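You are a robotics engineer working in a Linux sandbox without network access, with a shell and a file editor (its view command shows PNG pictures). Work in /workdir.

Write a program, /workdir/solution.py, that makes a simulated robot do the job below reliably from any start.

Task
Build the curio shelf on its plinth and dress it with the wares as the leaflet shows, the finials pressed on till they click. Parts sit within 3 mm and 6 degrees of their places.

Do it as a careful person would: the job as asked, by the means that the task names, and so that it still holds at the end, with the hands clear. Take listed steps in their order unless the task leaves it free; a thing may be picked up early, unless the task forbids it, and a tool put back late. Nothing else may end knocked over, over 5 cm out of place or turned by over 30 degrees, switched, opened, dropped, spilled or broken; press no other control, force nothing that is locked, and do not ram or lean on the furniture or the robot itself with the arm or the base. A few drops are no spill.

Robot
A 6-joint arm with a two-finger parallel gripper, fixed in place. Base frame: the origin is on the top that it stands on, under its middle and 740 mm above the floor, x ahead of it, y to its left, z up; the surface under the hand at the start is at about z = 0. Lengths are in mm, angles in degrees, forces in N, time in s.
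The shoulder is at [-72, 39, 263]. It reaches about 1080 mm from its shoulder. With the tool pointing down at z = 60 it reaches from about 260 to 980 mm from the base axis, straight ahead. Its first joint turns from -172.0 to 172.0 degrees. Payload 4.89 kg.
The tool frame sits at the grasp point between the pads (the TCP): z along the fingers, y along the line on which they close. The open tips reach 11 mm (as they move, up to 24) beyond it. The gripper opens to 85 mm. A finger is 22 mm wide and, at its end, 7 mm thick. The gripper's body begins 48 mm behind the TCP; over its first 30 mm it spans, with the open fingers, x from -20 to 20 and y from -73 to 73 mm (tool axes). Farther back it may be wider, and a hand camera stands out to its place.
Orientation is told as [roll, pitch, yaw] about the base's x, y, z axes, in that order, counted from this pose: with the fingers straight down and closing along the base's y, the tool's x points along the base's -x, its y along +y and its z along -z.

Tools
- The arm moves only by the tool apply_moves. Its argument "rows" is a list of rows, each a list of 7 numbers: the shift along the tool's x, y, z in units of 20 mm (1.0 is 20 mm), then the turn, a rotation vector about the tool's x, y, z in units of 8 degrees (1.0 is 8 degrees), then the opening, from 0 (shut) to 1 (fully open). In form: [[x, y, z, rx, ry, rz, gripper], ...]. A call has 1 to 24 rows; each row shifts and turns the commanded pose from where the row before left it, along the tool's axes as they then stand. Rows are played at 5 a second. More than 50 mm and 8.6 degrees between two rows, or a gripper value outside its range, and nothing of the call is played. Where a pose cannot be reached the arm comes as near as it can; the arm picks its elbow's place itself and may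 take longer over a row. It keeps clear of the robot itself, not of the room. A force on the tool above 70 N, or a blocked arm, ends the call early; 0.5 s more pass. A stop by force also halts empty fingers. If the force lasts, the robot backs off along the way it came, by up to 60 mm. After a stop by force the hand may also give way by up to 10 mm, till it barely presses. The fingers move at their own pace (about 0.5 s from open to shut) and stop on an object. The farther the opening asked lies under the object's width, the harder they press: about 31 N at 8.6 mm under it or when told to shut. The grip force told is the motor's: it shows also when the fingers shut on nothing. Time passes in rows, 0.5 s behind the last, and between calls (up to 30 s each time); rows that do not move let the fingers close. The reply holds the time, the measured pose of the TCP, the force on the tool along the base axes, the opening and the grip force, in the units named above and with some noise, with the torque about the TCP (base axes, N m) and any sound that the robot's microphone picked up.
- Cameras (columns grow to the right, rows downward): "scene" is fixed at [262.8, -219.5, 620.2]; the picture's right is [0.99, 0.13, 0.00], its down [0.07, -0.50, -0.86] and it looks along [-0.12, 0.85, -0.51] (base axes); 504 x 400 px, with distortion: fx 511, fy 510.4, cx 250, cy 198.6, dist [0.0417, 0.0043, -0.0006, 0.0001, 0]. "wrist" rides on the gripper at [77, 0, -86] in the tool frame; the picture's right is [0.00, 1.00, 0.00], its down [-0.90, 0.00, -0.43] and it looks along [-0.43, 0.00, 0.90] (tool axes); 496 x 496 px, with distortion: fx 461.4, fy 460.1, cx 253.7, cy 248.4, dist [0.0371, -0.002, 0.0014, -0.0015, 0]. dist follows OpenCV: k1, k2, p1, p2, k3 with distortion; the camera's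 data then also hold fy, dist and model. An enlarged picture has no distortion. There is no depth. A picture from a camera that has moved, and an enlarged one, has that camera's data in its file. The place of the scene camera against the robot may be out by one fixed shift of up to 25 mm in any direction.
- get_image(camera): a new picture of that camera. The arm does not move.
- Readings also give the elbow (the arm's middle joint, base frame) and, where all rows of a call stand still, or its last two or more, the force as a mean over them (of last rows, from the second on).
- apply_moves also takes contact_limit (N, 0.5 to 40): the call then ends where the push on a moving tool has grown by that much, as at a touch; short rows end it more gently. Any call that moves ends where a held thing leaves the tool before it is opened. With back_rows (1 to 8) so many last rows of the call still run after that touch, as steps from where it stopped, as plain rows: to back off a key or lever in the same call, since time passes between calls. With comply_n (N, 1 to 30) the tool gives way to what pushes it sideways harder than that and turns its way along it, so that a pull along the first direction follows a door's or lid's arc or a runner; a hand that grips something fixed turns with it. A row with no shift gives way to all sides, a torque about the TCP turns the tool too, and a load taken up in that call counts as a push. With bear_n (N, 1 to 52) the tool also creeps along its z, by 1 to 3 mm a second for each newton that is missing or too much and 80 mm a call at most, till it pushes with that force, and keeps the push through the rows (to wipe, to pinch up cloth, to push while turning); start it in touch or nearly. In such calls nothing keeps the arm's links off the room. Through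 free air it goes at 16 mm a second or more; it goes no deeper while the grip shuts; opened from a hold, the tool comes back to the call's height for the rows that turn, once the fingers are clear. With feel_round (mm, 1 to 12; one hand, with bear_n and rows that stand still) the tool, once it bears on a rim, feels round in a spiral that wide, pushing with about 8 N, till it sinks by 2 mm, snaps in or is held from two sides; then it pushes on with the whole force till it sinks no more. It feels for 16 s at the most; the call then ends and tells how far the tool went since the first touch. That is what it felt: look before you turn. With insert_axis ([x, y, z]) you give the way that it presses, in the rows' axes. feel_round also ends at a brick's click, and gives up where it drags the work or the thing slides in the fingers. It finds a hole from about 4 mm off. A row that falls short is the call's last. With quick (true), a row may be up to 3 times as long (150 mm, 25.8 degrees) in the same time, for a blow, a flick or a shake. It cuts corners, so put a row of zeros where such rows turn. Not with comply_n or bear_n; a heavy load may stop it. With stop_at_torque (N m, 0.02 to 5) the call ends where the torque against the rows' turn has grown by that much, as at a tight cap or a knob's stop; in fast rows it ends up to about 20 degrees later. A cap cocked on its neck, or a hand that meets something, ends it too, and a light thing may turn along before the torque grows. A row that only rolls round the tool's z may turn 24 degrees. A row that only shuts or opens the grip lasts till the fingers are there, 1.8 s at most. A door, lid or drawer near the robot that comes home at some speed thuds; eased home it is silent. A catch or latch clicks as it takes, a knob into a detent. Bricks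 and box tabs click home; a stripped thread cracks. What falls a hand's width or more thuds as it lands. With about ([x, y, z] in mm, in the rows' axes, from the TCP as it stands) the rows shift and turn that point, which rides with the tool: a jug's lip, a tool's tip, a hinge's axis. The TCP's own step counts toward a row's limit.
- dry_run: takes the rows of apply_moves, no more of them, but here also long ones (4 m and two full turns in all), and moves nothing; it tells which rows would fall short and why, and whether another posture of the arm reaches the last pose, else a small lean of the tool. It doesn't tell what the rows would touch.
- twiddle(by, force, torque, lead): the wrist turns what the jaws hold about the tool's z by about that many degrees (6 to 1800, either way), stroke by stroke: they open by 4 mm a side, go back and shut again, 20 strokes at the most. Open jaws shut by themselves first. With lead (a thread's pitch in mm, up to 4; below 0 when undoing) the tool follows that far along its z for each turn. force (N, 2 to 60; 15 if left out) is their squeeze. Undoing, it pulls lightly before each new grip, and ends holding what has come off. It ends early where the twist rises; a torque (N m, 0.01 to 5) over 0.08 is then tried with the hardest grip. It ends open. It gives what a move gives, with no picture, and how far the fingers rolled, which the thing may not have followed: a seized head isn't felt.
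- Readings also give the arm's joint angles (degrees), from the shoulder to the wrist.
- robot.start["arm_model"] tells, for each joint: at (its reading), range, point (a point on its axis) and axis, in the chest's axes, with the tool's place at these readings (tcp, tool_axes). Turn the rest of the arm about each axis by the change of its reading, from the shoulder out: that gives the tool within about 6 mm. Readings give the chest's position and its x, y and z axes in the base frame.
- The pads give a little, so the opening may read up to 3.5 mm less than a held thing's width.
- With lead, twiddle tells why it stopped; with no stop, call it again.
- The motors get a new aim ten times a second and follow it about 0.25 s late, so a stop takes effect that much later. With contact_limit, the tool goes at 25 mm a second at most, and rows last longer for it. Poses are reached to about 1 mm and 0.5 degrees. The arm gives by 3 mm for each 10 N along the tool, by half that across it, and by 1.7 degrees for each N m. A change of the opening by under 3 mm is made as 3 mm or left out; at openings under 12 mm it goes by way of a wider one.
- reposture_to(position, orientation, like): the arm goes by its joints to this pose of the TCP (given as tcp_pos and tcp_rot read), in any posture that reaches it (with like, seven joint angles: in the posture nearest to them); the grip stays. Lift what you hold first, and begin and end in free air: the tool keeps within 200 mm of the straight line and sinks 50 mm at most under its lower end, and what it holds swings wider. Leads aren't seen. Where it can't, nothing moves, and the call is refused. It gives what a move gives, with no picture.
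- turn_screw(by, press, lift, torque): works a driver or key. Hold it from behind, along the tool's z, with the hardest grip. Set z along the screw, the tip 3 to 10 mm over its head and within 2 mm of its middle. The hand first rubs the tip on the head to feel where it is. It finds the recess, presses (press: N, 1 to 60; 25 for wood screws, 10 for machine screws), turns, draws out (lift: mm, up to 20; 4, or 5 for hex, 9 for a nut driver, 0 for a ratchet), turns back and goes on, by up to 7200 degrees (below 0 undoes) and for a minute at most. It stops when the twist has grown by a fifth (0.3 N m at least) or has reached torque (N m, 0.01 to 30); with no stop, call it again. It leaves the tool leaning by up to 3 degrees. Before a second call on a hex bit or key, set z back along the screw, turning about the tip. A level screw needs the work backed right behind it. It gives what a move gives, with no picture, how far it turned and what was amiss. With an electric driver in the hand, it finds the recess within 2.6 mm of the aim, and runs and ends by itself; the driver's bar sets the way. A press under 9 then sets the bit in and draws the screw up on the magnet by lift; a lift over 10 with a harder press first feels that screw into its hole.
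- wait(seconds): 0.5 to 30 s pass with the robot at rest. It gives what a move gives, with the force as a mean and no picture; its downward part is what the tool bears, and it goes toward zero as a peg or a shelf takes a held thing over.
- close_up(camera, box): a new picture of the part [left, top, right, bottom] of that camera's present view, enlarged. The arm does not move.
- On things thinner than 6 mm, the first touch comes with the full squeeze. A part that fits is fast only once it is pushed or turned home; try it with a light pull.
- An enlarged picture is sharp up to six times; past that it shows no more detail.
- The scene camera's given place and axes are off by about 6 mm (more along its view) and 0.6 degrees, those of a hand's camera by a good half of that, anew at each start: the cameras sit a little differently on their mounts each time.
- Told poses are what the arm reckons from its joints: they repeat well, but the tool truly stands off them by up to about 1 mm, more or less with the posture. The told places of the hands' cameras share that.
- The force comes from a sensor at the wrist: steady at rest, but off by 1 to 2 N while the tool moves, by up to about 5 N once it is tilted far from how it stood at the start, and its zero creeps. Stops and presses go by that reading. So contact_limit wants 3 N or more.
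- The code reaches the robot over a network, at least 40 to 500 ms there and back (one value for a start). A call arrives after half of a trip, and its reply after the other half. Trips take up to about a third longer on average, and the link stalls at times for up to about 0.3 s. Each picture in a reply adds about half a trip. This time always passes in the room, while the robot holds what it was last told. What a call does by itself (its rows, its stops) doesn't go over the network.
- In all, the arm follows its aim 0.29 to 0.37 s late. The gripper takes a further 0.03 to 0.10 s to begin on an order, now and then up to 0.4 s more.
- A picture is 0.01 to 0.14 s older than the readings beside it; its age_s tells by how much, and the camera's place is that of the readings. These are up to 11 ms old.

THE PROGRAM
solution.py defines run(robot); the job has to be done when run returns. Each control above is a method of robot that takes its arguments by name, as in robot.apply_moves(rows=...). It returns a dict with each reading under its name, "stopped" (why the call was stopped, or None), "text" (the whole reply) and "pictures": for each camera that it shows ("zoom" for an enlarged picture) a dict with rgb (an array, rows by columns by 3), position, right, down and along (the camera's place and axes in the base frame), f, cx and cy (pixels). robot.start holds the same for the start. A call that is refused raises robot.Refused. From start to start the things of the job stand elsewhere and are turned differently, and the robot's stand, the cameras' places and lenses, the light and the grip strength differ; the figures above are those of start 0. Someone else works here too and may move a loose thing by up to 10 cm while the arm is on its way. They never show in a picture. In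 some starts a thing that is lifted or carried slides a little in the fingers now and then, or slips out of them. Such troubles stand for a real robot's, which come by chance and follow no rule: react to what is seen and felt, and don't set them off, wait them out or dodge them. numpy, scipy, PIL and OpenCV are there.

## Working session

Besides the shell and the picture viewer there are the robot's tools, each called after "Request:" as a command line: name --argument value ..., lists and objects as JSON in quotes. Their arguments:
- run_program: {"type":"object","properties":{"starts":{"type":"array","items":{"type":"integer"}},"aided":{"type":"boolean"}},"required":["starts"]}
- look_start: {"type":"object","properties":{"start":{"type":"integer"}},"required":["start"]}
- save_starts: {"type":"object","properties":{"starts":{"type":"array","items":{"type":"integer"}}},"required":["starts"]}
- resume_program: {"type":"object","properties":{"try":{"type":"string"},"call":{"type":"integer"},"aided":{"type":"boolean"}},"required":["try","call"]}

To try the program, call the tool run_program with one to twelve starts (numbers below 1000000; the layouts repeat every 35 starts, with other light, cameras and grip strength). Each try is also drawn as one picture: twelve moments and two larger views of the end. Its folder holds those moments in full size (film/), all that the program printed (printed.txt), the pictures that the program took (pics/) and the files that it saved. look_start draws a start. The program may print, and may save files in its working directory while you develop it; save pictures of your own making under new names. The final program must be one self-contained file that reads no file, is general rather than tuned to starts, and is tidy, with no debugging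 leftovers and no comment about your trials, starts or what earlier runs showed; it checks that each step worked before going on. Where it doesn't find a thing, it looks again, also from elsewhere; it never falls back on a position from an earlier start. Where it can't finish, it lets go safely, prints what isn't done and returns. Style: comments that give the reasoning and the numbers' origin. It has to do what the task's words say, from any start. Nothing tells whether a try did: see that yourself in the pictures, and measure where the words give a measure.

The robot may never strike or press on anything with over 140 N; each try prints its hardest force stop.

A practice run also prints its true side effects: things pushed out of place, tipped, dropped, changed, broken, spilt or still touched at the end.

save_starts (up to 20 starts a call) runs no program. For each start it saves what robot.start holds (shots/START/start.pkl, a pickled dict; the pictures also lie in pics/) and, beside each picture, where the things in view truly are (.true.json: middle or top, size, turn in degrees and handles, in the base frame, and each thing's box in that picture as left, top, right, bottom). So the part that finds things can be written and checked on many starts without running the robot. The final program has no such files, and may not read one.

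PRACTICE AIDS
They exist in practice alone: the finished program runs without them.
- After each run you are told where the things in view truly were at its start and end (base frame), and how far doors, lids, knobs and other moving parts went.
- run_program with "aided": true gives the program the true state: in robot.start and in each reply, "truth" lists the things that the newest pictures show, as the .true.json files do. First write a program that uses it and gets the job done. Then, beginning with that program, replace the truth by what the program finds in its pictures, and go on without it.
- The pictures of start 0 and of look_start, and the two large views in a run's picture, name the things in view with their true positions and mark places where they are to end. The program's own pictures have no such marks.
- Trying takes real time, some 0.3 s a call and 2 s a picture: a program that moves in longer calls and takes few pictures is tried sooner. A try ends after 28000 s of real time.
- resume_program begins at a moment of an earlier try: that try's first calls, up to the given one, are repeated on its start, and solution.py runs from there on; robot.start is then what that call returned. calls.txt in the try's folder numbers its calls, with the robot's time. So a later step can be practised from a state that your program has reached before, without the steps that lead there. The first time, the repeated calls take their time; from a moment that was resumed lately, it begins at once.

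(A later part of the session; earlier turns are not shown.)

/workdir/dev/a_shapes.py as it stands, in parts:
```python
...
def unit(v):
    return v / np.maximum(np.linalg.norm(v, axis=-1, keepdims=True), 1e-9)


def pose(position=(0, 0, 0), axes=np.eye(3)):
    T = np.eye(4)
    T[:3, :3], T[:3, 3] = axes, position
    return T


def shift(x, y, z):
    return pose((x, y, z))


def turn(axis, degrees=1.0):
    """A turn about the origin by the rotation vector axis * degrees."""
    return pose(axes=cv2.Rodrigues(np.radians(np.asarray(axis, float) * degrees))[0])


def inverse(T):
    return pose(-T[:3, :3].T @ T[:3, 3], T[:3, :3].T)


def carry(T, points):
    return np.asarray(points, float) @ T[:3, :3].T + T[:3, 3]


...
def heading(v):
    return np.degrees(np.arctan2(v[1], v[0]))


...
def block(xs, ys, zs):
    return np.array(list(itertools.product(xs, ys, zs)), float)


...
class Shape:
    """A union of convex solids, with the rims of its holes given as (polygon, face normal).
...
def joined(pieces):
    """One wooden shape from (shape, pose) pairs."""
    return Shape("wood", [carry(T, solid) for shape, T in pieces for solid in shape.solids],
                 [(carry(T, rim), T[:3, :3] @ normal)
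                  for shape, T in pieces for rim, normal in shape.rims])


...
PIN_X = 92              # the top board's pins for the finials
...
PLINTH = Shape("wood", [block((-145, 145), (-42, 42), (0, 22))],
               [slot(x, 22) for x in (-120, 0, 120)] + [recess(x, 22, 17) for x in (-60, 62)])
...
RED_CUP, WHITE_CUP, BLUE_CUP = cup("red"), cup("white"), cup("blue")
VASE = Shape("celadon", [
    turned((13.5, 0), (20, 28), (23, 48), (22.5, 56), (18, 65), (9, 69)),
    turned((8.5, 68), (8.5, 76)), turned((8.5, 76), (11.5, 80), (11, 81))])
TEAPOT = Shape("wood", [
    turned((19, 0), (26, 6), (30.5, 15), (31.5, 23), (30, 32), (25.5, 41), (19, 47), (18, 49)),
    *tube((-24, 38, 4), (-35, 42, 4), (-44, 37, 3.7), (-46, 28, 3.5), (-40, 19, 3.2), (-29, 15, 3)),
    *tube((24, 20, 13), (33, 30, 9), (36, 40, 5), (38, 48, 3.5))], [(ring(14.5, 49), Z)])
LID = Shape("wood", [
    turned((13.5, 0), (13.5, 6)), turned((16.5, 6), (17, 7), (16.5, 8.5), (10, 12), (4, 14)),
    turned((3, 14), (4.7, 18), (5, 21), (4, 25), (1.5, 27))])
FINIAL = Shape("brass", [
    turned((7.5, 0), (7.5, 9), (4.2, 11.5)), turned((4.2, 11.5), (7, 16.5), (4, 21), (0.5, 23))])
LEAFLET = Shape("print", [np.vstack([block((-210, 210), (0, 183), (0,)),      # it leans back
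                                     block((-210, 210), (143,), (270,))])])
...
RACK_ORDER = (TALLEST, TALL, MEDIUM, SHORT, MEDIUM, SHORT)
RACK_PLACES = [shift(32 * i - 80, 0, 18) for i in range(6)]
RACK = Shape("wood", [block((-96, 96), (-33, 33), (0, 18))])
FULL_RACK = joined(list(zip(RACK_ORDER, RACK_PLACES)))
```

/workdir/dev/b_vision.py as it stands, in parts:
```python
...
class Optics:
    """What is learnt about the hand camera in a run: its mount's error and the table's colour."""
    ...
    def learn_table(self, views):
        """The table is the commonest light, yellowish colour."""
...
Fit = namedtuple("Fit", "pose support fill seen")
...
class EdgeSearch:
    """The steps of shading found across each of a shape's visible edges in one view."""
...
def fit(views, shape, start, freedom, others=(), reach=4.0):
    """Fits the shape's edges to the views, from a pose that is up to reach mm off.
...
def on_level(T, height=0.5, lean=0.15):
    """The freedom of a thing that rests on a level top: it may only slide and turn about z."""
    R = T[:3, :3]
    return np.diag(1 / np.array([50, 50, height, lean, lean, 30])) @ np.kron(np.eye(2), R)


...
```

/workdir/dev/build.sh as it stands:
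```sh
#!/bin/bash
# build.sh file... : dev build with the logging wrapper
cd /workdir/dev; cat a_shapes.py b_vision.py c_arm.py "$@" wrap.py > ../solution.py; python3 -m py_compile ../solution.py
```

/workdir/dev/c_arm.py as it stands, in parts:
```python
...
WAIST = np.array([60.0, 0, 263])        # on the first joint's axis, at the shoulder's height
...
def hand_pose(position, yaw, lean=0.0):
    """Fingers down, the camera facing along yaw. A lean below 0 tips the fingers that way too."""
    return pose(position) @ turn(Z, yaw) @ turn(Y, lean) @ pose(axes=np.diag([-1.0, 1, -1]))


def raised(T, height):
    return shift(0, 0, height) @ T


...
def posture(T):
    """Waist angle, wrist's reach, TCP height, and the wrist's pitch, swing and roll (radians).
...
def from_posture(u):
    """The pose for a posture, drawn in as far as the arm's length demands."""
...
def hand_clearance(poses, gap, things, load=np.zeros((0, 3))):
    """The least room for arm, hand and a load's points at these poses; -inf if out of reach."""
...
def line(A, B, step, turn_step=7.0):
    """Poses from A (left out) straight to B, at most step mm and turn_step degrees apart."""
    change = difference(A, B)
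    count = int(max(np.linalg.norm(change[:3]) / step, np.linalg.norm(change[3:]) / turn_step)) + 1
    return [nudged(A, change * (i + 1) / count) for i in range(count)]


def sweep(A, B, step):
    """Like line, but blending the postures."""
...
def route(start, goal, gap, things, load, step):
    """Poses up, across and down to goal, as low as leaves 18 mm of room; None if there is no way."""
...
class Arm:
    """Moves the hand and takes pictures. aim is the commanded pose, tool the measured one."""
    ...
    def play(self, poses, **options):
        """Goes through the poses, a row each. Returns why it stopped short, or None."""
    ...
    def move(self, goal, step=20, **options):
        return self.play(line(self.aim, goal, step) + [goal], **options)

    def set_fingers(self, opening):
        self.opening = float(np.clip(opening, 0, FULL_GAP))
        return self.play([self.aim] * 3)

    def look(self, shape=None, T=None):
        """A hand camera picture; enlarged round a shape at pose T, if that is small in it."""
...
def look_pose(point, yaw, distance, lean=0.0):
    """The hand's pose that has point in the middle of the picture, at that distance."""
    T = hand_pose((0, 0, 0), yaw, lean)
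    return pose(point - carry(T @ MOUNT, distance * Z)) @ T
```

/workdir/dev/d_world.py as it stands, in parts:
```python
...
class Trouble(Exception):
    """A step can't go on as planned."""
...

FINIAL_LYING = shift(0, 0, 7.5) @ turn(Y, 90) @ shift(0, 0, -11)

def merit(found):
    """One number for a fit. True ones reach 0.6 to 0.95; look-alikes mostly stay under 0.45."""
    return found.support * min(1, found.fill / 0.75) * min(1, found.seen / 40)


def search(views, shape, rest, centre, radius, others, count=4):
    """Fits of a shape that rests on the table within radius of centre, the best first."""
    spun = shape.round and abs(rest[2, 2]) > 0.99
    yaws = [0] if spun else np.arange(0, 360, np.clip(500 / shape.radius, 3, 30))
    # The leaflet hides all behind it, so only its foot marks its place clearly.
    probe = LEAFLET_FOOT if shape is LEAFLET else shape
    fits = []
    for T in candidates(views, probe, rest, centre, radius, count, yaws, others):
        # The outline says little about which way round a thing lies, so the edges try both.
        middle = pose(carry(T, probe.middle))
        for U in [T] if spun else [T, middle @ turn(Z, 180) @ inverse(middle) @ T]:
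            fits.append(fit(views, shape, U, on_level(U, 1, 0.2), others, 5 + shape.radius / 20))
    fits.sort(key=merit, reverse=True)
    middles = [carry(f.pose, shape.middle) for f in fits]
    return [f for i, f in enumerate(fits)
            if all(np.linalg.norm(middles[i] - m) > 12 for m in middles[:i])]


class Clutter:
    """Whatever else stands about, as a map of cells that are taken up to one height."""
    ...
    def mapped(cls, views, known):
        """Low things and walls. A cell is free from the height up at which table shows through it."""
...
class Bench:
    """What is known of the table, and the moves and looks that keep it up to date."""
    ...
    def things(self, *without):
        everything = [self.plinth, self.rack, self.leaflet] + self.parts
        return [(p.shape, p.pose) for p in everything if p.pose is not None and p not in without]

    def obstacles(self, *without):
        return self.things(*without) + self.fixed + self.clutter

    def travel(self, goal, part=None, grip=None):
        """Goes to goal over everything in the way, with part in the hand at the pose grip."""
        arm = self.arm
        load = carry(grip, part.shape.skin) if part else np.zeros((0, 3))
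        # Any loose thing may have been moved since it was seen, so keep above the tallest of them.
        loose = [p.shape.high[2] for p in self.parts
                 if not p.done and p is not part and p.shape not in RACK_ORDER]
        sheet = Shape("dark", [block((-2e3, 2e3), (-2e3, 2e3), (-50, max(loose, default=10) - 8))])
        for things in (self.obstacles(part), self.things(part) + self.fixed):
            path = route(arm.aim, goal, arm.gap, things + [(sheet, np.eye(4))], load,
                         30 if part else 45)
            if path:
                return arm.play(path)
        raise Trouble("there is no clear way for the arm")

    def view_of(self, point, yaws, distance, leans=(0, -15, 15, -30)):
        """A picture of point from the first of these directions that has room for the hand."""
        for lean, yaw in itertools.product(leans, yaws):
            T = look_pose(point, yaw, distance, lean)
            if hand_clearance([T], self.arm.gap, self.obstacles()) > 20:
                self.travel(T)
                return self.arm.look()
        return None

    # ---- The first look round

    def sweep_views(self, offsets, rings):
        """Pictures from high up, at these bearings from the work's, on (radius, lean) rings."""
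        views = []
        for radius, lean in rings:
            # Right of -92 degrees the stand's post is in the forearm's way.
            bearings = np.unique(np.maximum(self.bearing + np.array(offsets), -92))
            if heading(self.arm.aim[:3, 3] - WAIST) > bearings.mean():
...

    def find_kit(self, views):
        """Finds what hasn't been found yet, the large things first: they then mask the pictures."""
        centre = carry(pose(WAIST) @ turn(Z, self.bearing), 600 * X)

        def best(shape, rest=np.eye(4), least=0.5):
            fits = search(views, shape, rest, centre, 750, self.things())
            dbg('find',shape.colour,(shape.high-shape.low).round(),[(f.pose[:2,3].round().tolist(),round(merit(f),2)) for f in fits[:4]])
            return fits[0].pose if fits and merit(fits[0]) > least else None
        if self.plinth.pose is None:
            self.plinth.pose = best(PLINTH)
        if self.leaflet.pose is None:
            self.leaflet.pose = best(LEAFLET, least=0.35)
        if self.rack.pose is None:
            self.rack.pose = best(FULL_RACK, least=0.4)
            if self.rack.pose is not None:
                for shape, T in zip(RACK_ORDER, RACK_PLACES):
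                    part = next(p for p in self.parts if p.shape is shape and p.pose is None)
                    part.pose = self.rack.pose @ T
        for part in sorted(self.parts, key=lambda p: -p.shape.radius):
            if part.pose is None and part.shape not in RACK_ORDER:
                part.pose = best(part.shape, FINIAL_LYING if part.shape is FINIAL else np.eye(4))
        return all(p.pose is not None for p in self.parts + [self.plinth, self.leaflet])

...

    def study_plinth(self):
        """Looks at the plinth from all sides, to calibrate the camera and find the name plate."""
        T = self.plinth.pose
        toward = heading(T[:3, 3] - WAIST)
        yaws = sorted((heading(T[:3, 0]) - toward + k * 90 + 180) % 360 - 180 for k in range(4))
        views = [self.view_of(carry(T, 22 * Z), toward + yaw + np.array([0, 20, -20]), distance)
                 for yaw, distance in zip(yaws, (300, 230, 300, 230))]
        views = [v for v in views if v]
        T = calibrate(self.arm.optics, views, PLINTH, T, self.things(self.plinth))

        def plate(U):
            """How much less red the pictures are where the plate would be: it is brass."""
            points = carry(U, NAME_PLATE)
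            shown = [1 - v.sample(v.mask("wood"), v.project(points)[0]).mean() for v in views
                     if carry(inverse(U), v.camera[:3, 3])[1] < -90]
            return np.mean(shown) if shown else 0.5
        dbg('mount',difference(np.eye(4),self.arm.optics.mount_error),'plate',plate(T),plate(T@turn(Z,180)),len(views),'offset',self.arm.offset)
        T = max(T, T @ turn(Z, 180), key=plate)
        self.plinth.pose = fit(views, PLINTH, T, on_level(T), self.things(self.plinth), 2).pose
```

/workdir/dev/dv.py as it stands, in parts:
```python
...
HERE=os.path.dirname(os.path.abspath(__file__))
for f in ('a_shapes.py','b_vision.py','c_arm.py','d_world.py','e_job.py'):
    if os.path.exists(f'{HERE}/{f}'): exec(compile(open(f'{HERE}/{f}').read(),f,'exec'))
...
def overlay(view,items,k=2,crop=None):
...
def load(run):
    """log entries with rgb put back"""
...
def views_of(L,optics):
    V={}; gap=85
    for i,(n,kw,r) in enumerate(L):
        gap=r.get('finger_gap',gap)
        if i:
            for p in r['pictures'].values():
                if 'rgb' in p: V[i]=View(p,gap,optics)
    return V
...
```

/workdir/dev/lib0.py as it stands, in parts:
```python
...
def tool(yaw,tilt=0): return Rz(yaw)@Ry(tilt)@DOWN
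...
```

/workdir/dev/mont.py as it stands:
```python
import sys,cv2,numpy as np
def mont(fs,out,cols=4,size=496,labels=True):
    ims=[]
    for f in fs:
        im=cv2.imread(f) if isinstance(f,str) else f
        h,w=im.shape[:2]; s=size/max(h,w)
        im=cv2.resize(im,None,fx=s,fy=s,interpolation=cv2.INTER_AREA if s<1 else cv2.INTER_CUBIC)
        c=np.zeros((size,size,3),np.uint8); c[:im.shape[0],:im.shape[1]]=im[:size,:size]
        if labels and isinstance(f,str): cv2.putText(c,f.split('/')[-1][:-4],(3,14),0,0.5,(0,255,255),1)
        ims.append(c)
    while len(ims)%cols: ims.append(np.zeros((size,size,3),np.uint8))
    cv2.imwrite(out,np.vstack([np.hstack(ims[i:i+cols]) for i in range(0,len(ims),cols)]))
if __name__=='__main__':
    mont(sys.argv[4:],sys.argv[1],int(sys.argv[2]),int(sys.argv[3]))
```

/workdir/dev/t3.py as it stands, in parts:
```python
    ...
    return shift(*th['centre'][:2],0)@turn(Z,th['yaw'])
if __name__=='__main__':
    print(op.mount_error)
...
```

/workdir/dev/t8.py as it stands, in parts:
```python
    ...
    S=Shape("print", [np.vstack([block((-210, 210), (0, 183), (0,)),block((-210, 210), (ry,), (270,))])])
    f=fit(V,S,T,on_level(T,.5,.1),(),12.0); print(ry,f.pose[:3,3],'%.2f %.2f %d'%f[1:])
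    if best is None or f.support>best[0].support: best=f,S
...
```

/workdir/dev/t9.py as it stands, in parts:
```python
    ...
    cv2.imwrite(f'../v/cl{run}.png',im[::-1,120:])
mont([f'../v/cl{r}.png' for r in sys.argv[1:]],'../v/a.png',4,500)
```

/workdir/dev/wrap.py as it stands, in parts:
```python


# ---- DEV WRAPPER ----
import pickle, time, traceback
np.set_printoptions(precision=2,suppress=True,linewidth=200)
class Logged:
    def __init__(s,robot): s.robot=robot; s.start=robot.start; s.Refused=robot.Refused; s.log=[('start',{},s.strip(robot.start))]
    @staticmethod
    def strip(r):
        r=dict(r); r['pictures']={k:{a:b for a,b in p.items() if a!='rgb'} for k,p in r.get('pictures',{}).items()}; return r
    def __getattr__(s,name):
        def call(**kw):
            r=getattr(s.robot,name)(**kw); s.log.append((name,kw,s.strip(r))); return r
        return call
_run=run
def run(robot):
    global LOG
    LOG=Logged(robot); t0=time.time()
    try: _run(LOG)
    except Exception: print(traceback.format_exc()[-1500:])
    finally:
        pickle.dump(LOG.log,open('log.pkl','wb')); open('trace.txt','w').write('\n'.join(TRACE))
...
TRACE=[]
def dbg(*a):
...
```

```bash
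cd /workdir/dev; python3 - <<'E'
s=open('d_world.py').read()
a=s.index("    def find_kit(self, views):")
b=s.index("    def study_plinth(self):")
s=s[:a]+'''    def inspect(self, part, T):
        """Takes a close picture of what seems to be the part at pose T, and fits it there."""
        middle = carry(T, part.shape.middle)
        yaws = heading(middle - WAIST) + np.array([0, 35, -35, 70, -70, 110, -110])
        if not self.face(middle, yaws, 220 + 0.5 * part.shape.radius):
            return Fit(T, 0.0, 0.0, 0.0)
        view = self.arm.look(part.shape, T)
        middle = pose(carry(T, part.shape.middle))
        starts = [T] if is_spun(part.shape, T) else [T, middle @ turn(Z, 180) @ inverse(middle) @ T]
        return max((fit([view], part.shape, U, on_level(U), self.things(part), 6) for U in starts),
                   key=merit)

    def find(self, part, views, centre, radius, rests):
        """Looks for the part in the views; a close picture has to bear a find out."""
        fits = [f for rest in rests
                for f in search(views, part.shape, rest, centre, radius, self.things(part))]
        for found in sorted(fits, key=merit, reverse=True)[:3]:
            if merit(found) > 0.35:
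                close = self.inspect(part, found.pose)
                dbg('find',part.name,found.pose[:2,3].round(),merit(found),'close',close.pose[:3,3],heading(close.pose[:3,0]),*close[1:])
                if merit(close) > 0.55:
                    part.pose = close.pose
                    return True
        return False

    def find_kit(self, views):
        """Finds what hasn't been found yet, the large things first: they then mask the pictures."""
        centre = carry(pose(WAIST) @ turn(Z, self.bearing), 600 * X)
        for thing, shape in ((self.plinth, PLINTH), (self.leaflet, LEAFLET), (self.rack, FULL_RACK)):
            if thing.pose is None:
                fits = search(views, shape, np.eye(4), centre, 750, self.things(), 6)
                dbg('find',shape.colour,[round(float(merit(f)),2) for f in fits[:3]])
                if not fits or merit(fits[0]) < 0.42:
                    return False
                thing.pose = fits[0].pose
        if not self.arm.optics.calibrated:
            self.fill_rack()
            self.study_plinth()
            self.leaflet.pose = fit(views, LEAFLET, self.leaflet.pose, on_level(np.eye(4)), (), 8).pose
            self.rack.pose = fit(views, FULL_RACK, self.rack.pose, on_level(np.eye(4)), (), 6).pose
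            self.fill_rack()
        for part in sorted(self.parts, key=lambda p: -p.shape.radius):
            if part.pose is None:
                rest = FINIAL_LYING if part.shape is FINIAL else np.eye(4)
                self.find(part, views, centre, 750, [rest])
        return all(p.pose is not None for p in self.parts)

    def fill_rack(self):
        uprights = [p for p in self.parts if p.shape in RACK_ORDER]
        for shape, T in zip(RACK_ORDER, RACK_PLACES):
            part = next(p for p in uprights if p.shape is shape)
            part.pose = self.rack.pose @ T
            uprights.remove(part)

    def survey(self):
        arm = self.arm
        # An arm that starts beyond the post has to swing clear of it before it draws in.
        start = posture(arm.aim)
        if start[0] < np.radians(-105):
            arm.play(sweep(arm.aim, from_posture(np.r_[np.radians(-100), start[1:]]), 45))
        views = self.sweep_views((-50, -25, 0, 25, 50), ((500, 0), (430, 22)))
        arm.optics.learn_table(views)
        if not self.find_kit(views):
            views += self.sweep_views((-62, -37, -12, 12, 37, 62), ((680, 8), (480, 12)))
            self.find_kit(views)
        if not arm.optics.calibrated:
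            raise Trouble("the plinth, the rack or the leaflet is not to be seen")
        self.clutter = Clutter.mapped(views, self.things())

'''+s[b:]
a=s.index("    def view_of(")
b=s.index("    # ---- The first look round")
s=s[:a]+'''    def face(self, point, yaws, distance, leans=(0, -15, 15, -30)):
        """Aims the camera at point from the first of these directions that has room for the hand."""
        for lean, yaw in itertools.product(leans, yaws):
            T = look_pose(point, yaw, distance, lean)
            if hand_clearance([T], self.arm.gap, self.obstacles()) > 20:
                self.travel(T)
                return True
        return False

'''+s[b:]
s=s.replace('''        views = [self.view_of(carry(T, 22 * Z), toward + yaw + np.array([0, 20, -20]), distance)
                 for yaw, distance in zip(yaws, (300, 230, 300, 230))]
        views = [v for v in views if v]
''','''        views = [self.arm.look() for yaw, distance in zip(yaws, (300, 230, 300, 230))
                 if self.face(carry(T, 22 * Z), toward + yaw + np.array([0, 20, -20]), distance)]
''')
s=s.replace('''    spun = shape.round and abs(rest[2, 2]) > 0.99
''','''    spun = is_spun(shape, rest)
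''')
s=s.replace('''def search(views''','''def is_spun(shape, T):
    """Whether the shape at pose T looks the same however it is turned about the vertical."""
    return shape.round and abs(T[2, 2]) > 0.95


def search(views''')
open('d_world.py','w').write(s)
E
cat > x2.py <<'E'
def run(robot):
    arm=Arm(robot); b=Bench(arm); b.survey()
    P={p.name:p for p in b.parts}
    pickle.dump(dict(mount=arm.optics.mount_error,table=arm.optics.table,poses={p.name:p.pose for p in b.parts},plinth=b.plinth.pose,rack=b.rack.pose,leaflet=b.leaflet.pose),open('world.pkl','wb'))
    tiny=Shape('wood',[block((-8,8),(-8,8),(0,12))])
    jobs=[(n,P[n].shape,P[n].pose) for n in ('red cup','vase','teapot','lid','left finial','right finial')]+[('pin',tiny,P['top board'].pose@shift(PIN_X,0,10)),('recess',Shape('wood',[block((-20,20),(-20,20),(0,1))]),b.plinth.pose@shift(-60,0,22)),('rack',FULL_RACK,b.rack.pose)]
    for n,shape,T in jobs:
        m=carry(T,shape.middle); az=heading(m-WAIST)
        for dy,leans in ((-70,(-45,-35,-25)),(0,(-45,-35,-25)),(70,(-45,-35,-25)),(150,(-45,-30,-15)),(0,(22,))):
            try:
                if b.face(m,az+dy+np.array([0,15,-15,30,-30]),210 if n!='rack' else 300,leans):
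                    arm.play([arm.aim]); arm.look(shape,T); dbg('shot',n)
            except Trouble as e: dbg(e)
    # table height by touch
    for d in ((0,-110),(100,110),(-100,110)):
        p=carry(b.plinth.pose,(d[0],d[1],0)); T=hand_pose((p[0],p[1],40),heading(p-WAIST))
        if hand_clearance([raised(T,-15)],0,b.things())<10: continue
        b.travel(T); arm.set_fingers(0); arm.move(raised(T,-11))
        s=arm.play(line(arm.aim,raised(T,-22),0.6),contact_limit=4); print('touch',s,arm.tool[2,3],arm.offset,arm.force)
        arm.move(T); arm.set_fingers(85)
E
./build.sh d_world.py x2.py; python3 - <<'E'
import json,glob,numpy as np
for s in range(35):
    th={}
    for f in glob.glob(f'/workdir/shots/{s}/pics/*.true.json'):
        for t in json.load(open(f))['things']: th[t['name']]=t
    print(s,[int(np.hypot(th[n]['centre'][0]-60,th[n]['centre'][1])) if n in th else None for n in ('show teapot','show teapot lid')],end='; ')
E
```

```text
0 [860, 906]; 1 [802, 737]; 2 [854, 952]; 3 [707, 602]; 4 [768, 892]; 5 [728, 921]; 6 [830, 535]; 7 [None, 833]; 8 [862, 715]; 9 [717, 836]; 10 [861, 774]; 11 [811, 911]; 12 [680, 774]; 13 [826, 855]; 14 [784, 830]; 15 [642, 817]; 16 [922, 850]; 17 [597, 811]; 18 [753, 975]; 19 [781, 666]; 20 [917, 664]; 21 [709, 856]; 22 [908, 577]; 23 [759, 668]; 24 [616, 469]; 25 [647, 681]; 26 [822, 870]; 27 [518, 665]; 28 [759, 599]; 29 [903, 977]; 30 [701, 591]; 31 [826, 591]; 32 [936, 732]; 33 [695, 424]; 34 [798, 875]; 
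```

Request:
run_program --starts '[24,27]' --aided true

```text
start 24: the program ran to its end; ended at 191 s after 91 calls; force stops 0; side effects: none; picture: runs/010_start24/film.png
truly, at the start (base frame, mm): shelf plinth middle [270.0, -488.0, 11.0], turned -83.0 degrees; medium upright middle [389.0, -195.0, 48.0], turned -87.0 degrees; medium upright middle [392.0, -259.0, 48.0], turned -87.0 degrees; tallest upright middle [386.0, -131.0, 73.0], turned -87.0 degrees; short upright middle [394.0, -291.0, 38.0], turned -87.0 degrees; tall upright middle [388.0, -163.0, 63.0], turned -87.0 degrees; short upright middle [391.0, -227.0, 38.0], turned -87.0 degrees; long shelf board middle [233.0, -811.0, 5.0], turned 141.0 degrees; short shelf board middle [466.0, -813.0, 5.0], turned -102.0 degrees; top shelf board middle [394.0, -523.0, 9.0], turned -97.0 degrees; show cup middle [294.0, -251.0, 14.0], turned 96.0 degrees; show cup middle [133.0, -232.0, 14.0], turned 81.0 degrees; show cup middle [124.0, -356.0, 14.0], turned 176.0 degrees; bud vase middle [476.0, -183.0, 40.0], turned -180.0 degrees; show teapot middle [68.0, -616.0, 25.0], turned 165.0 degrees; show teapot lid middle [109.0, -467.0, 14.0], turned -42.0 degrees
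truly, at the end (base frame, mm): shelf plinth middle [270.0, -488.0, 11.0], turned -83.0 degrees; medium upright middle [389.0, -195.0, 48.0], turned -87.0 degrees; medium upright middle [392.0, -259.0, 48.0], turned -87.0 degrees; short upright middle [394.0, -291.0, 38.0], turned -87.0 degrees; tall upright middle [388.0, -163.0, 63.0], turned -87.0 degrees; short upright middle [391.0, -227.0, 38.0], turned -87.0 degrees; long shelf board middle [233.0, -811.0, 5.0], turned 141.0 degrees; short shelf board middle [466.0, -813.0, 5.0], turned -102.0 degrees; top shelf board middle [394.0, -523.0, 9.0], turned -97.0 degrees; show cup middle [294.0, -251.0, 14.0], turned 96.0 degrees; show cup middle [133.0, -232.0, 14.0], turned 81.0 degrees; show cup middle [124.0, -356.0, 14.0], turned 176.0 degrees; show teapot middle [68.0, -616.0, 25.0], turned 165.0 degrees; show teapot lid middle [109.0, -467.0, 14.0], turned -42.0 degrees; brass finial middle [198.0, -667.0, 8.0], turned -133.0 degrees; brass finial middle [122.0, -690.0, 8.0], turned 173.0 degrees
Traceback (most recent call last):
  File "solution.py", line 1147, in run
    try: _run(LOG)
         ~~~~^^^^^
  File "solution.py", line 1116, in run
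    m=carry(T,shape.middle); az=heading(m-WAIST)
  File "solution.py", line 47, in carry
    return np.asarray(points, float) @ T[:3, :3].T + T[:3, 3]
                                       ~^^^^^^^^
TypeError: 'NoneType' object is not subscriptable

calls 92 real 89 cpu 31

start 27: the program ran to its end; ended at 85 s after 40 calls; force stops 0; side effects: none; picture: runs/010_start27/film.png
truly, at the start (base frame, mm): shelf plinth middle [262.0, -525.0, 11.0], turned -99.0 degrees; medium upright middle [385.0, -234.0, 48.0], turned -90.0 degrees; medium upright middle [385.0, -298.0, 48.0], turned -90.0 degrees; tallest upright middle [385.0, -170.0, 73.0], turned -90.0 degrees; short upright middle [385.0, -330.0, 38.0], turned -90.0 degrees; tall upright middle [385.0, -202.0, 63.0], turned -90.0 degrees; short upright middle [385.0, -266.0, 38.0], turned -90.0 degrees; long shelf board middle [268.0, -797.0, 5.0], turned -117.0 degrees; short shelf board middle [397.0, -766.0, 5.0], turned -75.0 degrees; top shelf board middle [420.0, -492.0, 9.0], turned 81.0 degrees; show cup middle [262.0, -281.0, 14.0], turned -155.0 degrees; bud vase middle [176.0, -310.0, 40.0], turned -88.0 degrees; show teapot middle [117.0, -515.0, 25.0], turned 141.0 degrees; show teapot lid middle [70.0, -665.0, 14.0], turned 131.0 degrees; brass finial middle [166.0, -728.0, 8.0], turned -130.0 degrees; brass finial middle [31.0, -476.0, 8.0], turned 16.0 degrees
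truly, at the end (base frame, mm): shelf plinth middle [262.0, -525.0, 11.0], turned -99.0 degrees; medium upright middle [385.0, -234.0, 48.0], turned -90.0 degrees; medium upright middle [385.0, -298.0, 48.0], turned -90.0 degrees; short upright middle [385.0, -330.0, 38.0], turned -90.0 degrees; tall upright middle [385.0, -202.0, 63.0], turned -90.0 degrees; short upright middle [385.0, -266.0, 38.0], turned -90.0 degrees; long shelf board middle [268.0, -797.0, 5.0], turned -117.0 degrees; top shelf board middle [420.0, -492.0, 9.0], turned 81.0 degrees; show cup middle [88.0, -237.0, 14.0], turned 24.0 degrees; show cup middle [262.0, -281.0, 14.0], turned -155.0 degrees; bud vase middle [176.0, -310.0, 40.0], turned -88.0 degrees; show teapot middle [117.0, -515.0, 25.0], turned 141.0 degrees; show teapot lid middle [70.0, -665.0, 14.0], turned 131.0 degrees; brass finial middle [31.0, -476.0, 8.0], turned 16.0 degrees; upright holder middle [385.0, -250.0, 9.0], turned -90.0 degrees; sample caddy lid middle [270.0, -55.0, 9.0], turned 90.0 degrees
Traceback (most recent call last):
  File "solution.py", line 1147, in run
    try: _run(LOG)
         ~~~~^^^^^
  File "solution.py", line 1110, in run
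    arm=Arm(robot); b=Bench(arm); b.survey()
                                  ~~~~~~~~^^
  File "solution.py", line 1082, in survey
    if not self.find_kit(views):
           ~~~~~~~~~~~~~^^^^^^^
  File "solution.py", line 1064, in find_kit
    self.find(part, views, centre, 750, [rest])
    ~~~~~~~~~^^^^^^^^^^^^^^^^^^^^^^^^^^^^^^^^^^
  File "solution.py", line 1038, in find
    close = self.inspect(part, found.pose)
  File "solution.py", line 1024, in inspect
    if not self.face(middle, yaws, 220 + 0.5 * part.shape.radius):
           ~~~~~~~~~^^^^^^^^^^^^^^^^^^^^^^^^^^^^^^^^^^^^^^^^^^^^^
  File "solution.py", line 998, in face
    self.travel(T)
    ~~~~~~~~~~~^^^
  File "solution.py", line 991, in travel
    raise Trouble("there is no clear way for the arm")
<run_path>.Trouble: there is no clear way for the arm

calls 41 real 47 cpu 22
```

```bash
cd /workdir; grep -v shot runs/*_start24/trace.txt | cut -c1-170; grep -v shot runs/*_start27/trace.txt | cut -c1-170
```

```text
[21] find wood [0.61, 0.28, 0.28]
[21] find print [0.55, 0.41, 0.2]
[21] find wood [0.62, 0.42, 0.27]
[30] mount [ 1.03  1.97 -0.52 -0.29 -0.16  0.  ] plate 0.9821893 0.0012921691 4 offset [-0.44 -0.59 -0.55]
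[33] find top board [ 394. -525.] 0.79 close [ 393.86 -525.16    1.6 ] -96.90 0.82 0.9641691 1060.58
[35] find long board [ 234. -813.] 0.88 close [ 232.98 -812.33    1.91] 141.37 0.72 0.9476 1022.88
[37] find short board [ 468. -816.] 0.97 close [ 466.97 -814.53    0.15] -101.94 0.62 0.9217914 867.44
[39] find teapot [  62. -617.] 0.64 close [  61.46 -616.64    0.2 ] 164.53 0.58 0.98289734 385.00
[41] find vase [ 476. -184.] 0.68 close [ 478.71 -184.16   -0.13] 2.42 0.43 0.98732513 246.30
[43] find red cup [ 294. -252.] 0.69 close [ 293.76 -251.08    1.91] 7.05 0.96 0.9080917 310.31
[46] find white cup [ 133. -233.] 0.92 close [ 134.75 -233.67    2.19] 0.87 0.63 0.6472162 258.48
[49] find blue cup [ 124. -357.] 0.75 close [ 126.56 -356.44    1.28] 6.22 0.85 0.96827394 314.14
[51] find lid [ 108. -469.] 0.58 close [ 108.86 -470.99    0.33] -9.20 0.39 1.0 132.53
[53] find left finial [ 134. -695.] 0.76 close [ 133.12 -694.28    7.54] 173.93 0.69 0.95583326 86.26
[55] find right finial [ 206. -660.] 0.67 close [ 206.37 -660.91    7.69] 55.00 0.79 0.99458396 102.92
[77] find vase [ 475. -184.] 0.68 close [ 478.33 -184.4    -0.19] 0.34 0.37 0.97604877 246.14
[80] find white cup [ 133. -233.] 0.92 close [ 134.51 -233.42    2.16] 0.94 0.61 0.6427504 260.76
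[82] find lid [ 108. -469.] 0.65 close [ 108.85 -470.86    0.36] 3.50 0.40 1.0 132.43
[21] find wood [0.83, 0.44, 0.43]
[21] find print [0.86, 0.49, 0.48]
[21] find wood [0.73, 0.41, 0.34]
[30] mount [-1.62 -0.04 -0.16 -0.02  0.14  0.15] plate 0.99937296 0.00073224306 4 offset [-0.36  0.97 -0.15]
[32] find top board [ 419. -490.] 0.85 close [ 419.08 -489.13    0.41] -99.23 0.98 0.9637372 1063.81
[34] find long board [ 267. -794.] 0.92 close [ 267.51 -794.04    0.17] -116.82 0.85 0.9686501 1021.08
[36] find short board [ 395. -764.] 0.97 close [ 395.95 -764.15   -0.08] -74.97 0.96 0.9448586 734.20
[38] find teapot [ 111. -508.] 0.77 close [ 111.73 -508.57    0.43] 142.74 0.56 0.9590693 344.99
[40] find vase [ 175. -309.] 0.73 close [ 174.76 -307.79    0.03] 9.41 0.42 0.92325926 251.01
[40] find vase [282.  18.] 0.38 close [281.79  17.58  -0.02] 9.73 0.00 0.00 0.00
```

```bash
cd /workdir/dev; python3 - <<'E'
s=open('d_world.py').read()
a=s.index("    def travel(")
b=s.index("    # ---- The first look round")
s=s[:a]+'''    def way(self, start, goal, gap, part=None, grip=None):
        """A path over everything in the way, with part in the hand at the pose grip; or None."""
        load = carry(grip, part.shape.skin) if part else np.zeros((0, 3))
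        # Any loose thing may have been moved since it was seen, so keep above the tallest of them.
        loose = [p.shape.high[2] for p in self.parts
                 if not p.done and p is not part and p.shape not in RACK_ORDER]
        sheet = Shape("dark", [block((-2e3, 2e3), (-2e3, 2e3), (-50, max(loose, default=10) - 8))])
        things = self.obstacles(part) + [(sheet, np.eye(4))]
        return route(start, goal, gap, things, load, 30 if part else 45)

    def travel(self, goal, part=None, grip=None):
        path = self.way(self.arm.aim, goal, self.arm.gap, part, grip)
        if path is None:
            raise Trouble("there is no clear way for the arm")
        return self.arm.play(path)

    def face(self, point, yaws, distance, leans=(0, -15, 15, -30)):
        """Aims the camera at point from the first of these directions that the hand can take."""
        arm = self.arm
        for lean, yaw in itertools.product(leans, yaws):
            T = look_pose(point, yaw, distance, lean)
            if hand_clearance([T], arm.gap, self.obstacles()) > 20:
                path = self.way(arm.aim, T, arm.gap)
                if path and not arm.play(path):
                    return True
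        return False

'''+s[b:]
s=s.replace("if merit(close) > 0.55:","if merit(close) > CLOSE_MERIT:")
s=s.replace("FINIAL_LYING =","CLOSE_MERIT = 0.3\nFINIAL_LYING =")
open('d_world.py','w').write(s)
E
./build.sh d_world.py x2.py
```

```text
(no output)
```

Request:
run_program --starts '[27,24]'

```text
start 27: the program ran to its end; ended at 387 s after 189 calls; force stops 0; side effects: none; picture: runs/011_start27/film.png
truly, at the start (base frame, mm): shelf plinth middle [262.0, -525.0, 11.0], turned -99.0 degrees; medium upright middle [385.0, -234.0, 48.0], turned -90.0 degrees; medium upright middle [385.0, -298.0, 48.0], turned -90.0 degrees; tallest upright middle [385.0, -170.0, 73.0], turned -90.0 degrees; short upright middle [385.0, -330.0, 38.0], turned -90.0 degrees; tall upright middle [385.0, -202.0, 63.0], turned -90.0 degrees; short upright middle [385.0, -266.0, 38.0], turned -90.0 degrees; long shelf board middle [268.0, -797.0, 5.0], turned -117.0 degrees; short shelf board middle [397.0, -766.0, 5.0], turned -75.0 degrees; top shelf board middle [420.0, -492.0, 9.0], turned 81.0 degrees; show cup middle [262.0, -281.0, 14.0], turned -155.0 degrees; bud vase middle [176.0, -310.0, 40.0], turned -88.0 degrees; show teapot middle [117.0, -515.0, 25.0], turned 141.0 degrees; show teapot lid middle [70.0, -665.0, 14.0], turned 131.0 degrees; brass finial middle [166.0, -728.0, 8.0], turned -130.0 degrees; brass finial middle [31.0, -476.0, 8.0], turned 16.0 degrees
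truly, at the end (base frame, mm): shelf plinth middle [262.0, -525.0, 11.0], turned -99.0 degrees; medium upright middle [385.0, -234.0, 48.0], turned -90.0 degrees; medium upright middle [385.0, -298.0, 48.0], turned -90.0 degrees; tallest upright middle [385.0, -170.0, 73.0], turned -90.0 degrees; short upright middle [385.0, -330.0, 38.0], turned -90.0 degrees; tall upright middle [385.0, -202.0, 63.0], turned -90.0 degrees; short upright middle [385.0, -266.0, 38.0], turned -90.0 degrees; long shelf board middle [268.0, -797.0, 5.0], turned -117.0 degrees; short shelf board middle [397.0, -766.0, 5.0], turned -75.0 degrees; top shelf board middle [420.0, -492.0, 9.0], turned 81.0 degrees; show cup middle [262.0, -281.0, 14.0], turned -155.0 degrees; bud vase middle [176.0, -310.0, 40.0], turned -88.0 degrees; show teapot middle [117.0, -515.0, 25.0], turned 141.0 degrees; show teapot lid middle [70.0, -665.0, 14.0], turned 131.0 degrees; brass finial middle [166.0, -728.0, 8.0], turned -130.0 degrees; brass finial middle [31.0, -476.0, 8.0], turned 16.0 degrees
touch stopped in row 16: the force on the tool changed by as much as was asked; the commanded pose now lies on the row's line, as far along as the tool got 22.847514754736665 [-0.36  0.97 -0.15] [-0.1  0.5  1.2]
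calls 190 real 163 cpu 44

start 24: the program ran to its end; ended at 398 s after 184 calls; force stops 0; side effects: none; picture: runs/011_start24/film.png
truly, at the start (base frame, mm): shelf plinth middle [270.0, -488.0, 11.0], turned -83.0 degrees; medium upright middle [389.0, -195.0, 48.0], turned -87.0 degrees; medium upright middle [392.0, -259.0, 48.0], turned -87.0 degrees; tallest upright middle [386.0, -131.0, 73.0], turned -87.0 degrees; short upright middle [394.0, -291.0, 38.0], turned -87.0 degrees; tall upright middle [388.0, -163.0, 63.0], turned -87.0 degrees; short upright middle [391.0, -227.0, 38.0], turned -87.0 degrees; long shelf board middle [233.0, -811.0, 5.0], turned 141.0 degrees; short shelf board middle [466.0, -813.0, 5.0], turned -102.0 degrees; top shelf board middle [394.0, -523.0, 9.0], turned -97.0 degrees; show cup middle [294.0, -251.0, 14.0], turned 96.0 degrees; show cup middle [133.0, -232.0, 14.0], turned 81.0 degrees; show cup middle [124.0, -356.0, 14.0], turned 176.0 degrees; bud vase middle [476.0, -183.0, 40.0], turned -180.0 degrees; show teapot middle [68.0, -616.0, 25.0], turned 165.0 degrees; show teapot lid middle [109.0, -467.0, 14.0], turned -42.0 degrees
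truly, at the end (base frame, mm): shelf plinth middle [270.0, -488.0, 11.0], turned -83.0 degrees; medium upright middle [389.0, -195.0, 48.0], turned -87.0 degrees; medium upright middle [392.0, -259.0, 48.0], turned -87.0 degrees; tallest upright middle [386.0, -131.0, 73.0], turned -87.0 degrees; short upright middle [394.0, -291.0, 38.0], turned -87.0 degrees; tall upright middle [388.0, -163.0, 63.0], turned -87.0 degrees; short upright middle [391.0, -227.0, 38.0], turned -87.0 degrees; long shelf board middle [233.0, -811.0, 5.0], turned 141.0 degrees; short shelf board middle [466.0, -813.0, 5.0], turned -102.0 degrees; top shelf board middle [394.0, -523.0, 9.0], turned -97.0 degrees; show cup middle [294.0, -251.0, 14.0], turned 96.0 degrees; show cup middle [133.0, -232.0, 14.0], turned 81.0 degrees; show cup middle [124.0, -356.0, 14.0], turned 176.0 degrees; bud vase middle [476.0, -183.0, 40.0], turned -180.0 degrees; show teapot middle [68.0, -616.0, 25.0], turned 165.0 degrees; show teapot lid middle [109.0, -467.0, 14.0], turned -42.0 degrees
touch stopped in row 16: the force on the tool changed by as much as was asked; the commanded pose now lies on the row's line, as far along as the tool got 23.146852693113498 [-0.44 -0.59 -0.55] [-0.3 -0.1  0.8]
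touch stopped in row 15: the force on the tool changed by as much as was asked; the commanded pose now lies on the row's line, as far along as the tool got 22.9468526931135 [-0.44 -0.59 -0.55] [-0.1  0.2  0.8]
calls 185 real 159 cpu 38
```

```bash
cd /workdir/dev; cat > t10.py <<'E'
from dv import *
import re
def data(run):
    L=load(run); op=Optics(); W=pickle.load(open(f'../runs/{run}/world.pkl','rb')); op.mount_error=W['mount']; op.table=W['table']; op.calibrated=True
    V=views_of(L,op); S={}
    for l in open(f'../runs/{run}/trace.txt'):
        m=re.match(r'\[(\d+)\] shot (.*)',l)
        if m: S.setdefault(m[2],[]).append(V[int(m[1])])
    return W,S,V
D=[data('011_start27'),data('011_start24')]
def profile(name,shape,ax=None):
    k=9; H=int(shape.high[2])+6; im=np.full((H*k,(int(shape.high[1])+4)*k,3),255,np.uint8)
    px=lambda r,z:(int(r*k),int((H-3-z)*k))
    for g in range(0,100,5): cv2.line(im,px(g,-5),px(g,100),(225,225,225)); cv2.line(im,px(0,g),px(100,g),(225,225,225)); cv2.putText(im,str(g),px(0,g),0,.35,(0,0,0))
    for s in shape.solids:
        if len(s)%32==0:
            p=s[::32]
            for a,b in zip(p,p[1:]): cv2.line(im,px(a[0],a[2]),px(b[0],b[2]),(0,0,255))
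    for (W,S,V),col in zip(D,((200,0,0),(0,140,0))):
        T=W['poses'][name]; f=fit(S[name],shape,T,on_level(T,.3,.1),(),3); T=f.pose
        print(name,len(S[name]),T[:3,3],'%.2f %.2f'%f[1:3],[round(float(fit([v],shape,T,on_level(T),(),2).support),2) for v in S[name]])
        for v in S[name]:
            s=EdgeSearch(v,shape,T,(),3.0); pl,w=s.best(T,2.0)
            uv=s.pixels+pl[:,None]*s.normals; C=inverse(T)@v.camera
            d=unit(np.column_stack([(uv-v.K[:2,2])/np.diag(v.K)[:2],np.ones(len(uv))])@C[:3,:3].T)
            t=((s.points-C[:3,3])*d).sum(1); P=C[:3,3]+t[:,None]*d
            for p in P[w>0]: cv2.circle(im,px(np.hypot(*p[:2]),p[2]),1,col,-1)
    return im
if __name__=='__main__':
    ims=[profile(n,s) for n,s in (('vase',VASE),('teapot',TEAPOT),('red cup',RED_CUP),('lid',LID),('left finial',FINIAL),('right finial',FINIAL))]
    H=max(i.shape[0] for i in ims)
    cv2.imwrite('../v/a.png',np.hstack([np.pad(i,((H-i.shape[0],0),(0,10),(0,0)),constant_values=200) for i in ims]))
E
python3 t10.py
```

```text
vase 3 [ 174.78 -307.84   -0.04] 0.54 0.82 [0.5, 0.66, 0.58]
vase 4 [ 477.05 -184.03   -0.12] 0.34 0.79 [0.45, 0.47, 0.29, 0.73]
teapot 4 [ 112.29 -509.12    0.19] 0.56 0.94 [0.6, 0.56, 0.56, 0.53]
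teapot 4 [  62.04 -615.93    0.58] 0.52 0.96 [0.6, 0.59, 0.55, 0.47]
red cup 3 [466.61 -93.49  -0.15] 0.91 0.84 [0.9, 0.94, 1.0]
red cup 3 [ 293.84 -251.49    1.56] 0.82 0.52 [0.94, 0.91, 0.71]
lid 4 [  69.4  -662.51    0.08] 0.64 1.00 [0.82, 0.88, 0.67, 0.39]
lid 3 [ 108.32 -469.27    0.37] 0.43 1.00 [0.59, 0.4, 0.35]
left finial 2 [  19.51 -476.64    7.56] 0.73 0.96 [0.63, 0.81]
left finial 4 [ 132.91 -694.46    7.52] 0.58 0.91 [0.59, 0.66, 0.71, 0.73]
right finial 5 [ 172.93 -717.06    7.43] 0.53 0.96 [0.75, 0.69, 0.72, 0.67, 0.77]
right finial 5 [ 206.11 -660.56    7.6 ] 0.52 0.95 [0.62, 0.75, 0.51, 0.65, 0.81]
```

View /workdir/v/a.png

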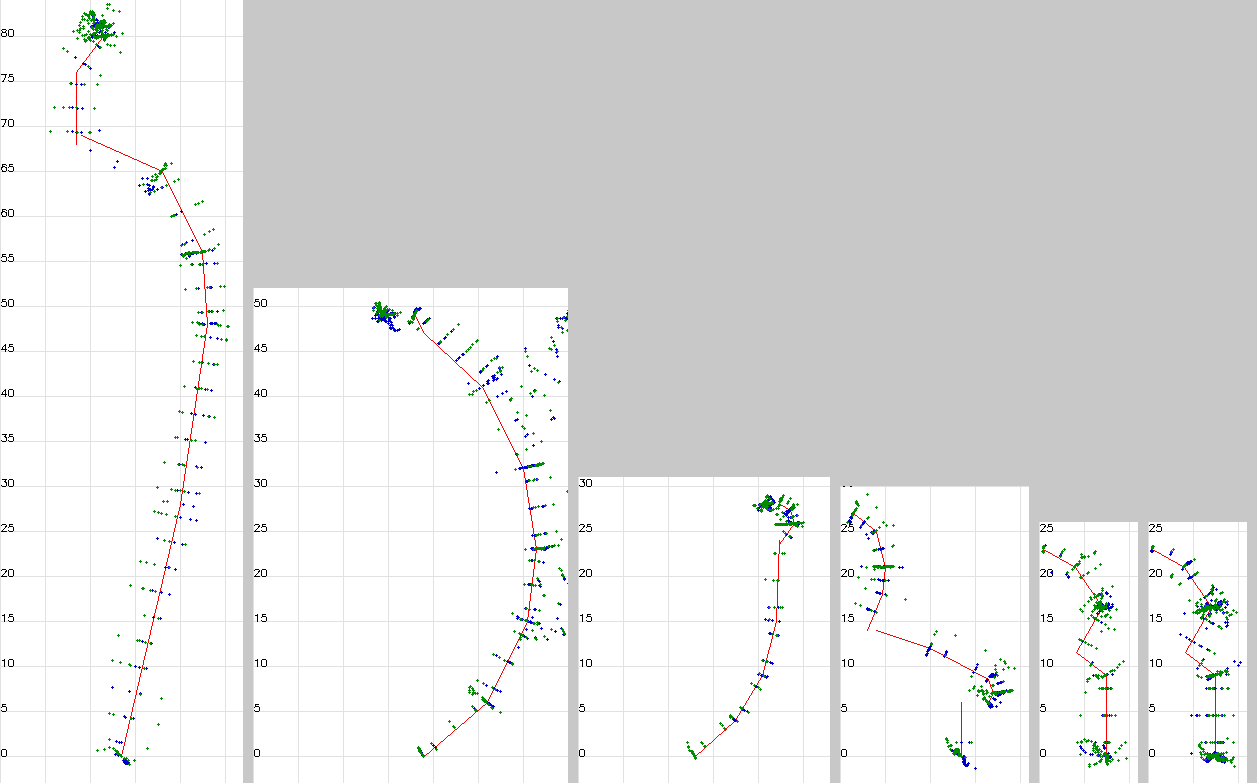

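```bash
cd /workdir/dev; sed -i 's/            s=EdgeSearch(v,shape,T,(),3.0)/            T=fit([v],shape,f.pose,on_level(f.pose,.3,.1),(),3).pose; s=EdgeSearch(v,shape,T,(),3.0)/' t10.py; python3 t10.py >/dev/null; cp ../v/a.png ../v/b.png; cat > t11.py <<'E'
from t10 import *
W,S,V=D[0]; ims=[]
for v in S['right finial'][:4]:
    T=W['poses']['right finial']; T=fit([v],FINIAL,T,on_level(T),(),3).pose; ims.append(overlay(v,[(FINIAL,T)],2,40))
for v in S['pin'][:2]+S['recess'][:1]: ims.append(v.rgb[...,::-1])
v=S['rack'][0]; ims.append(overlay(v,[(joined([(FULL_RACK,np.eye(4)),(RACK,np.eye(4))]),fit([v],FULL_RACK,W['rack'],on_level(W['rack']),(),3).pose)],2))
mont(ims,'../v/a.png',4,480)
E
python3 t11.py
```

```text
(no output)
```

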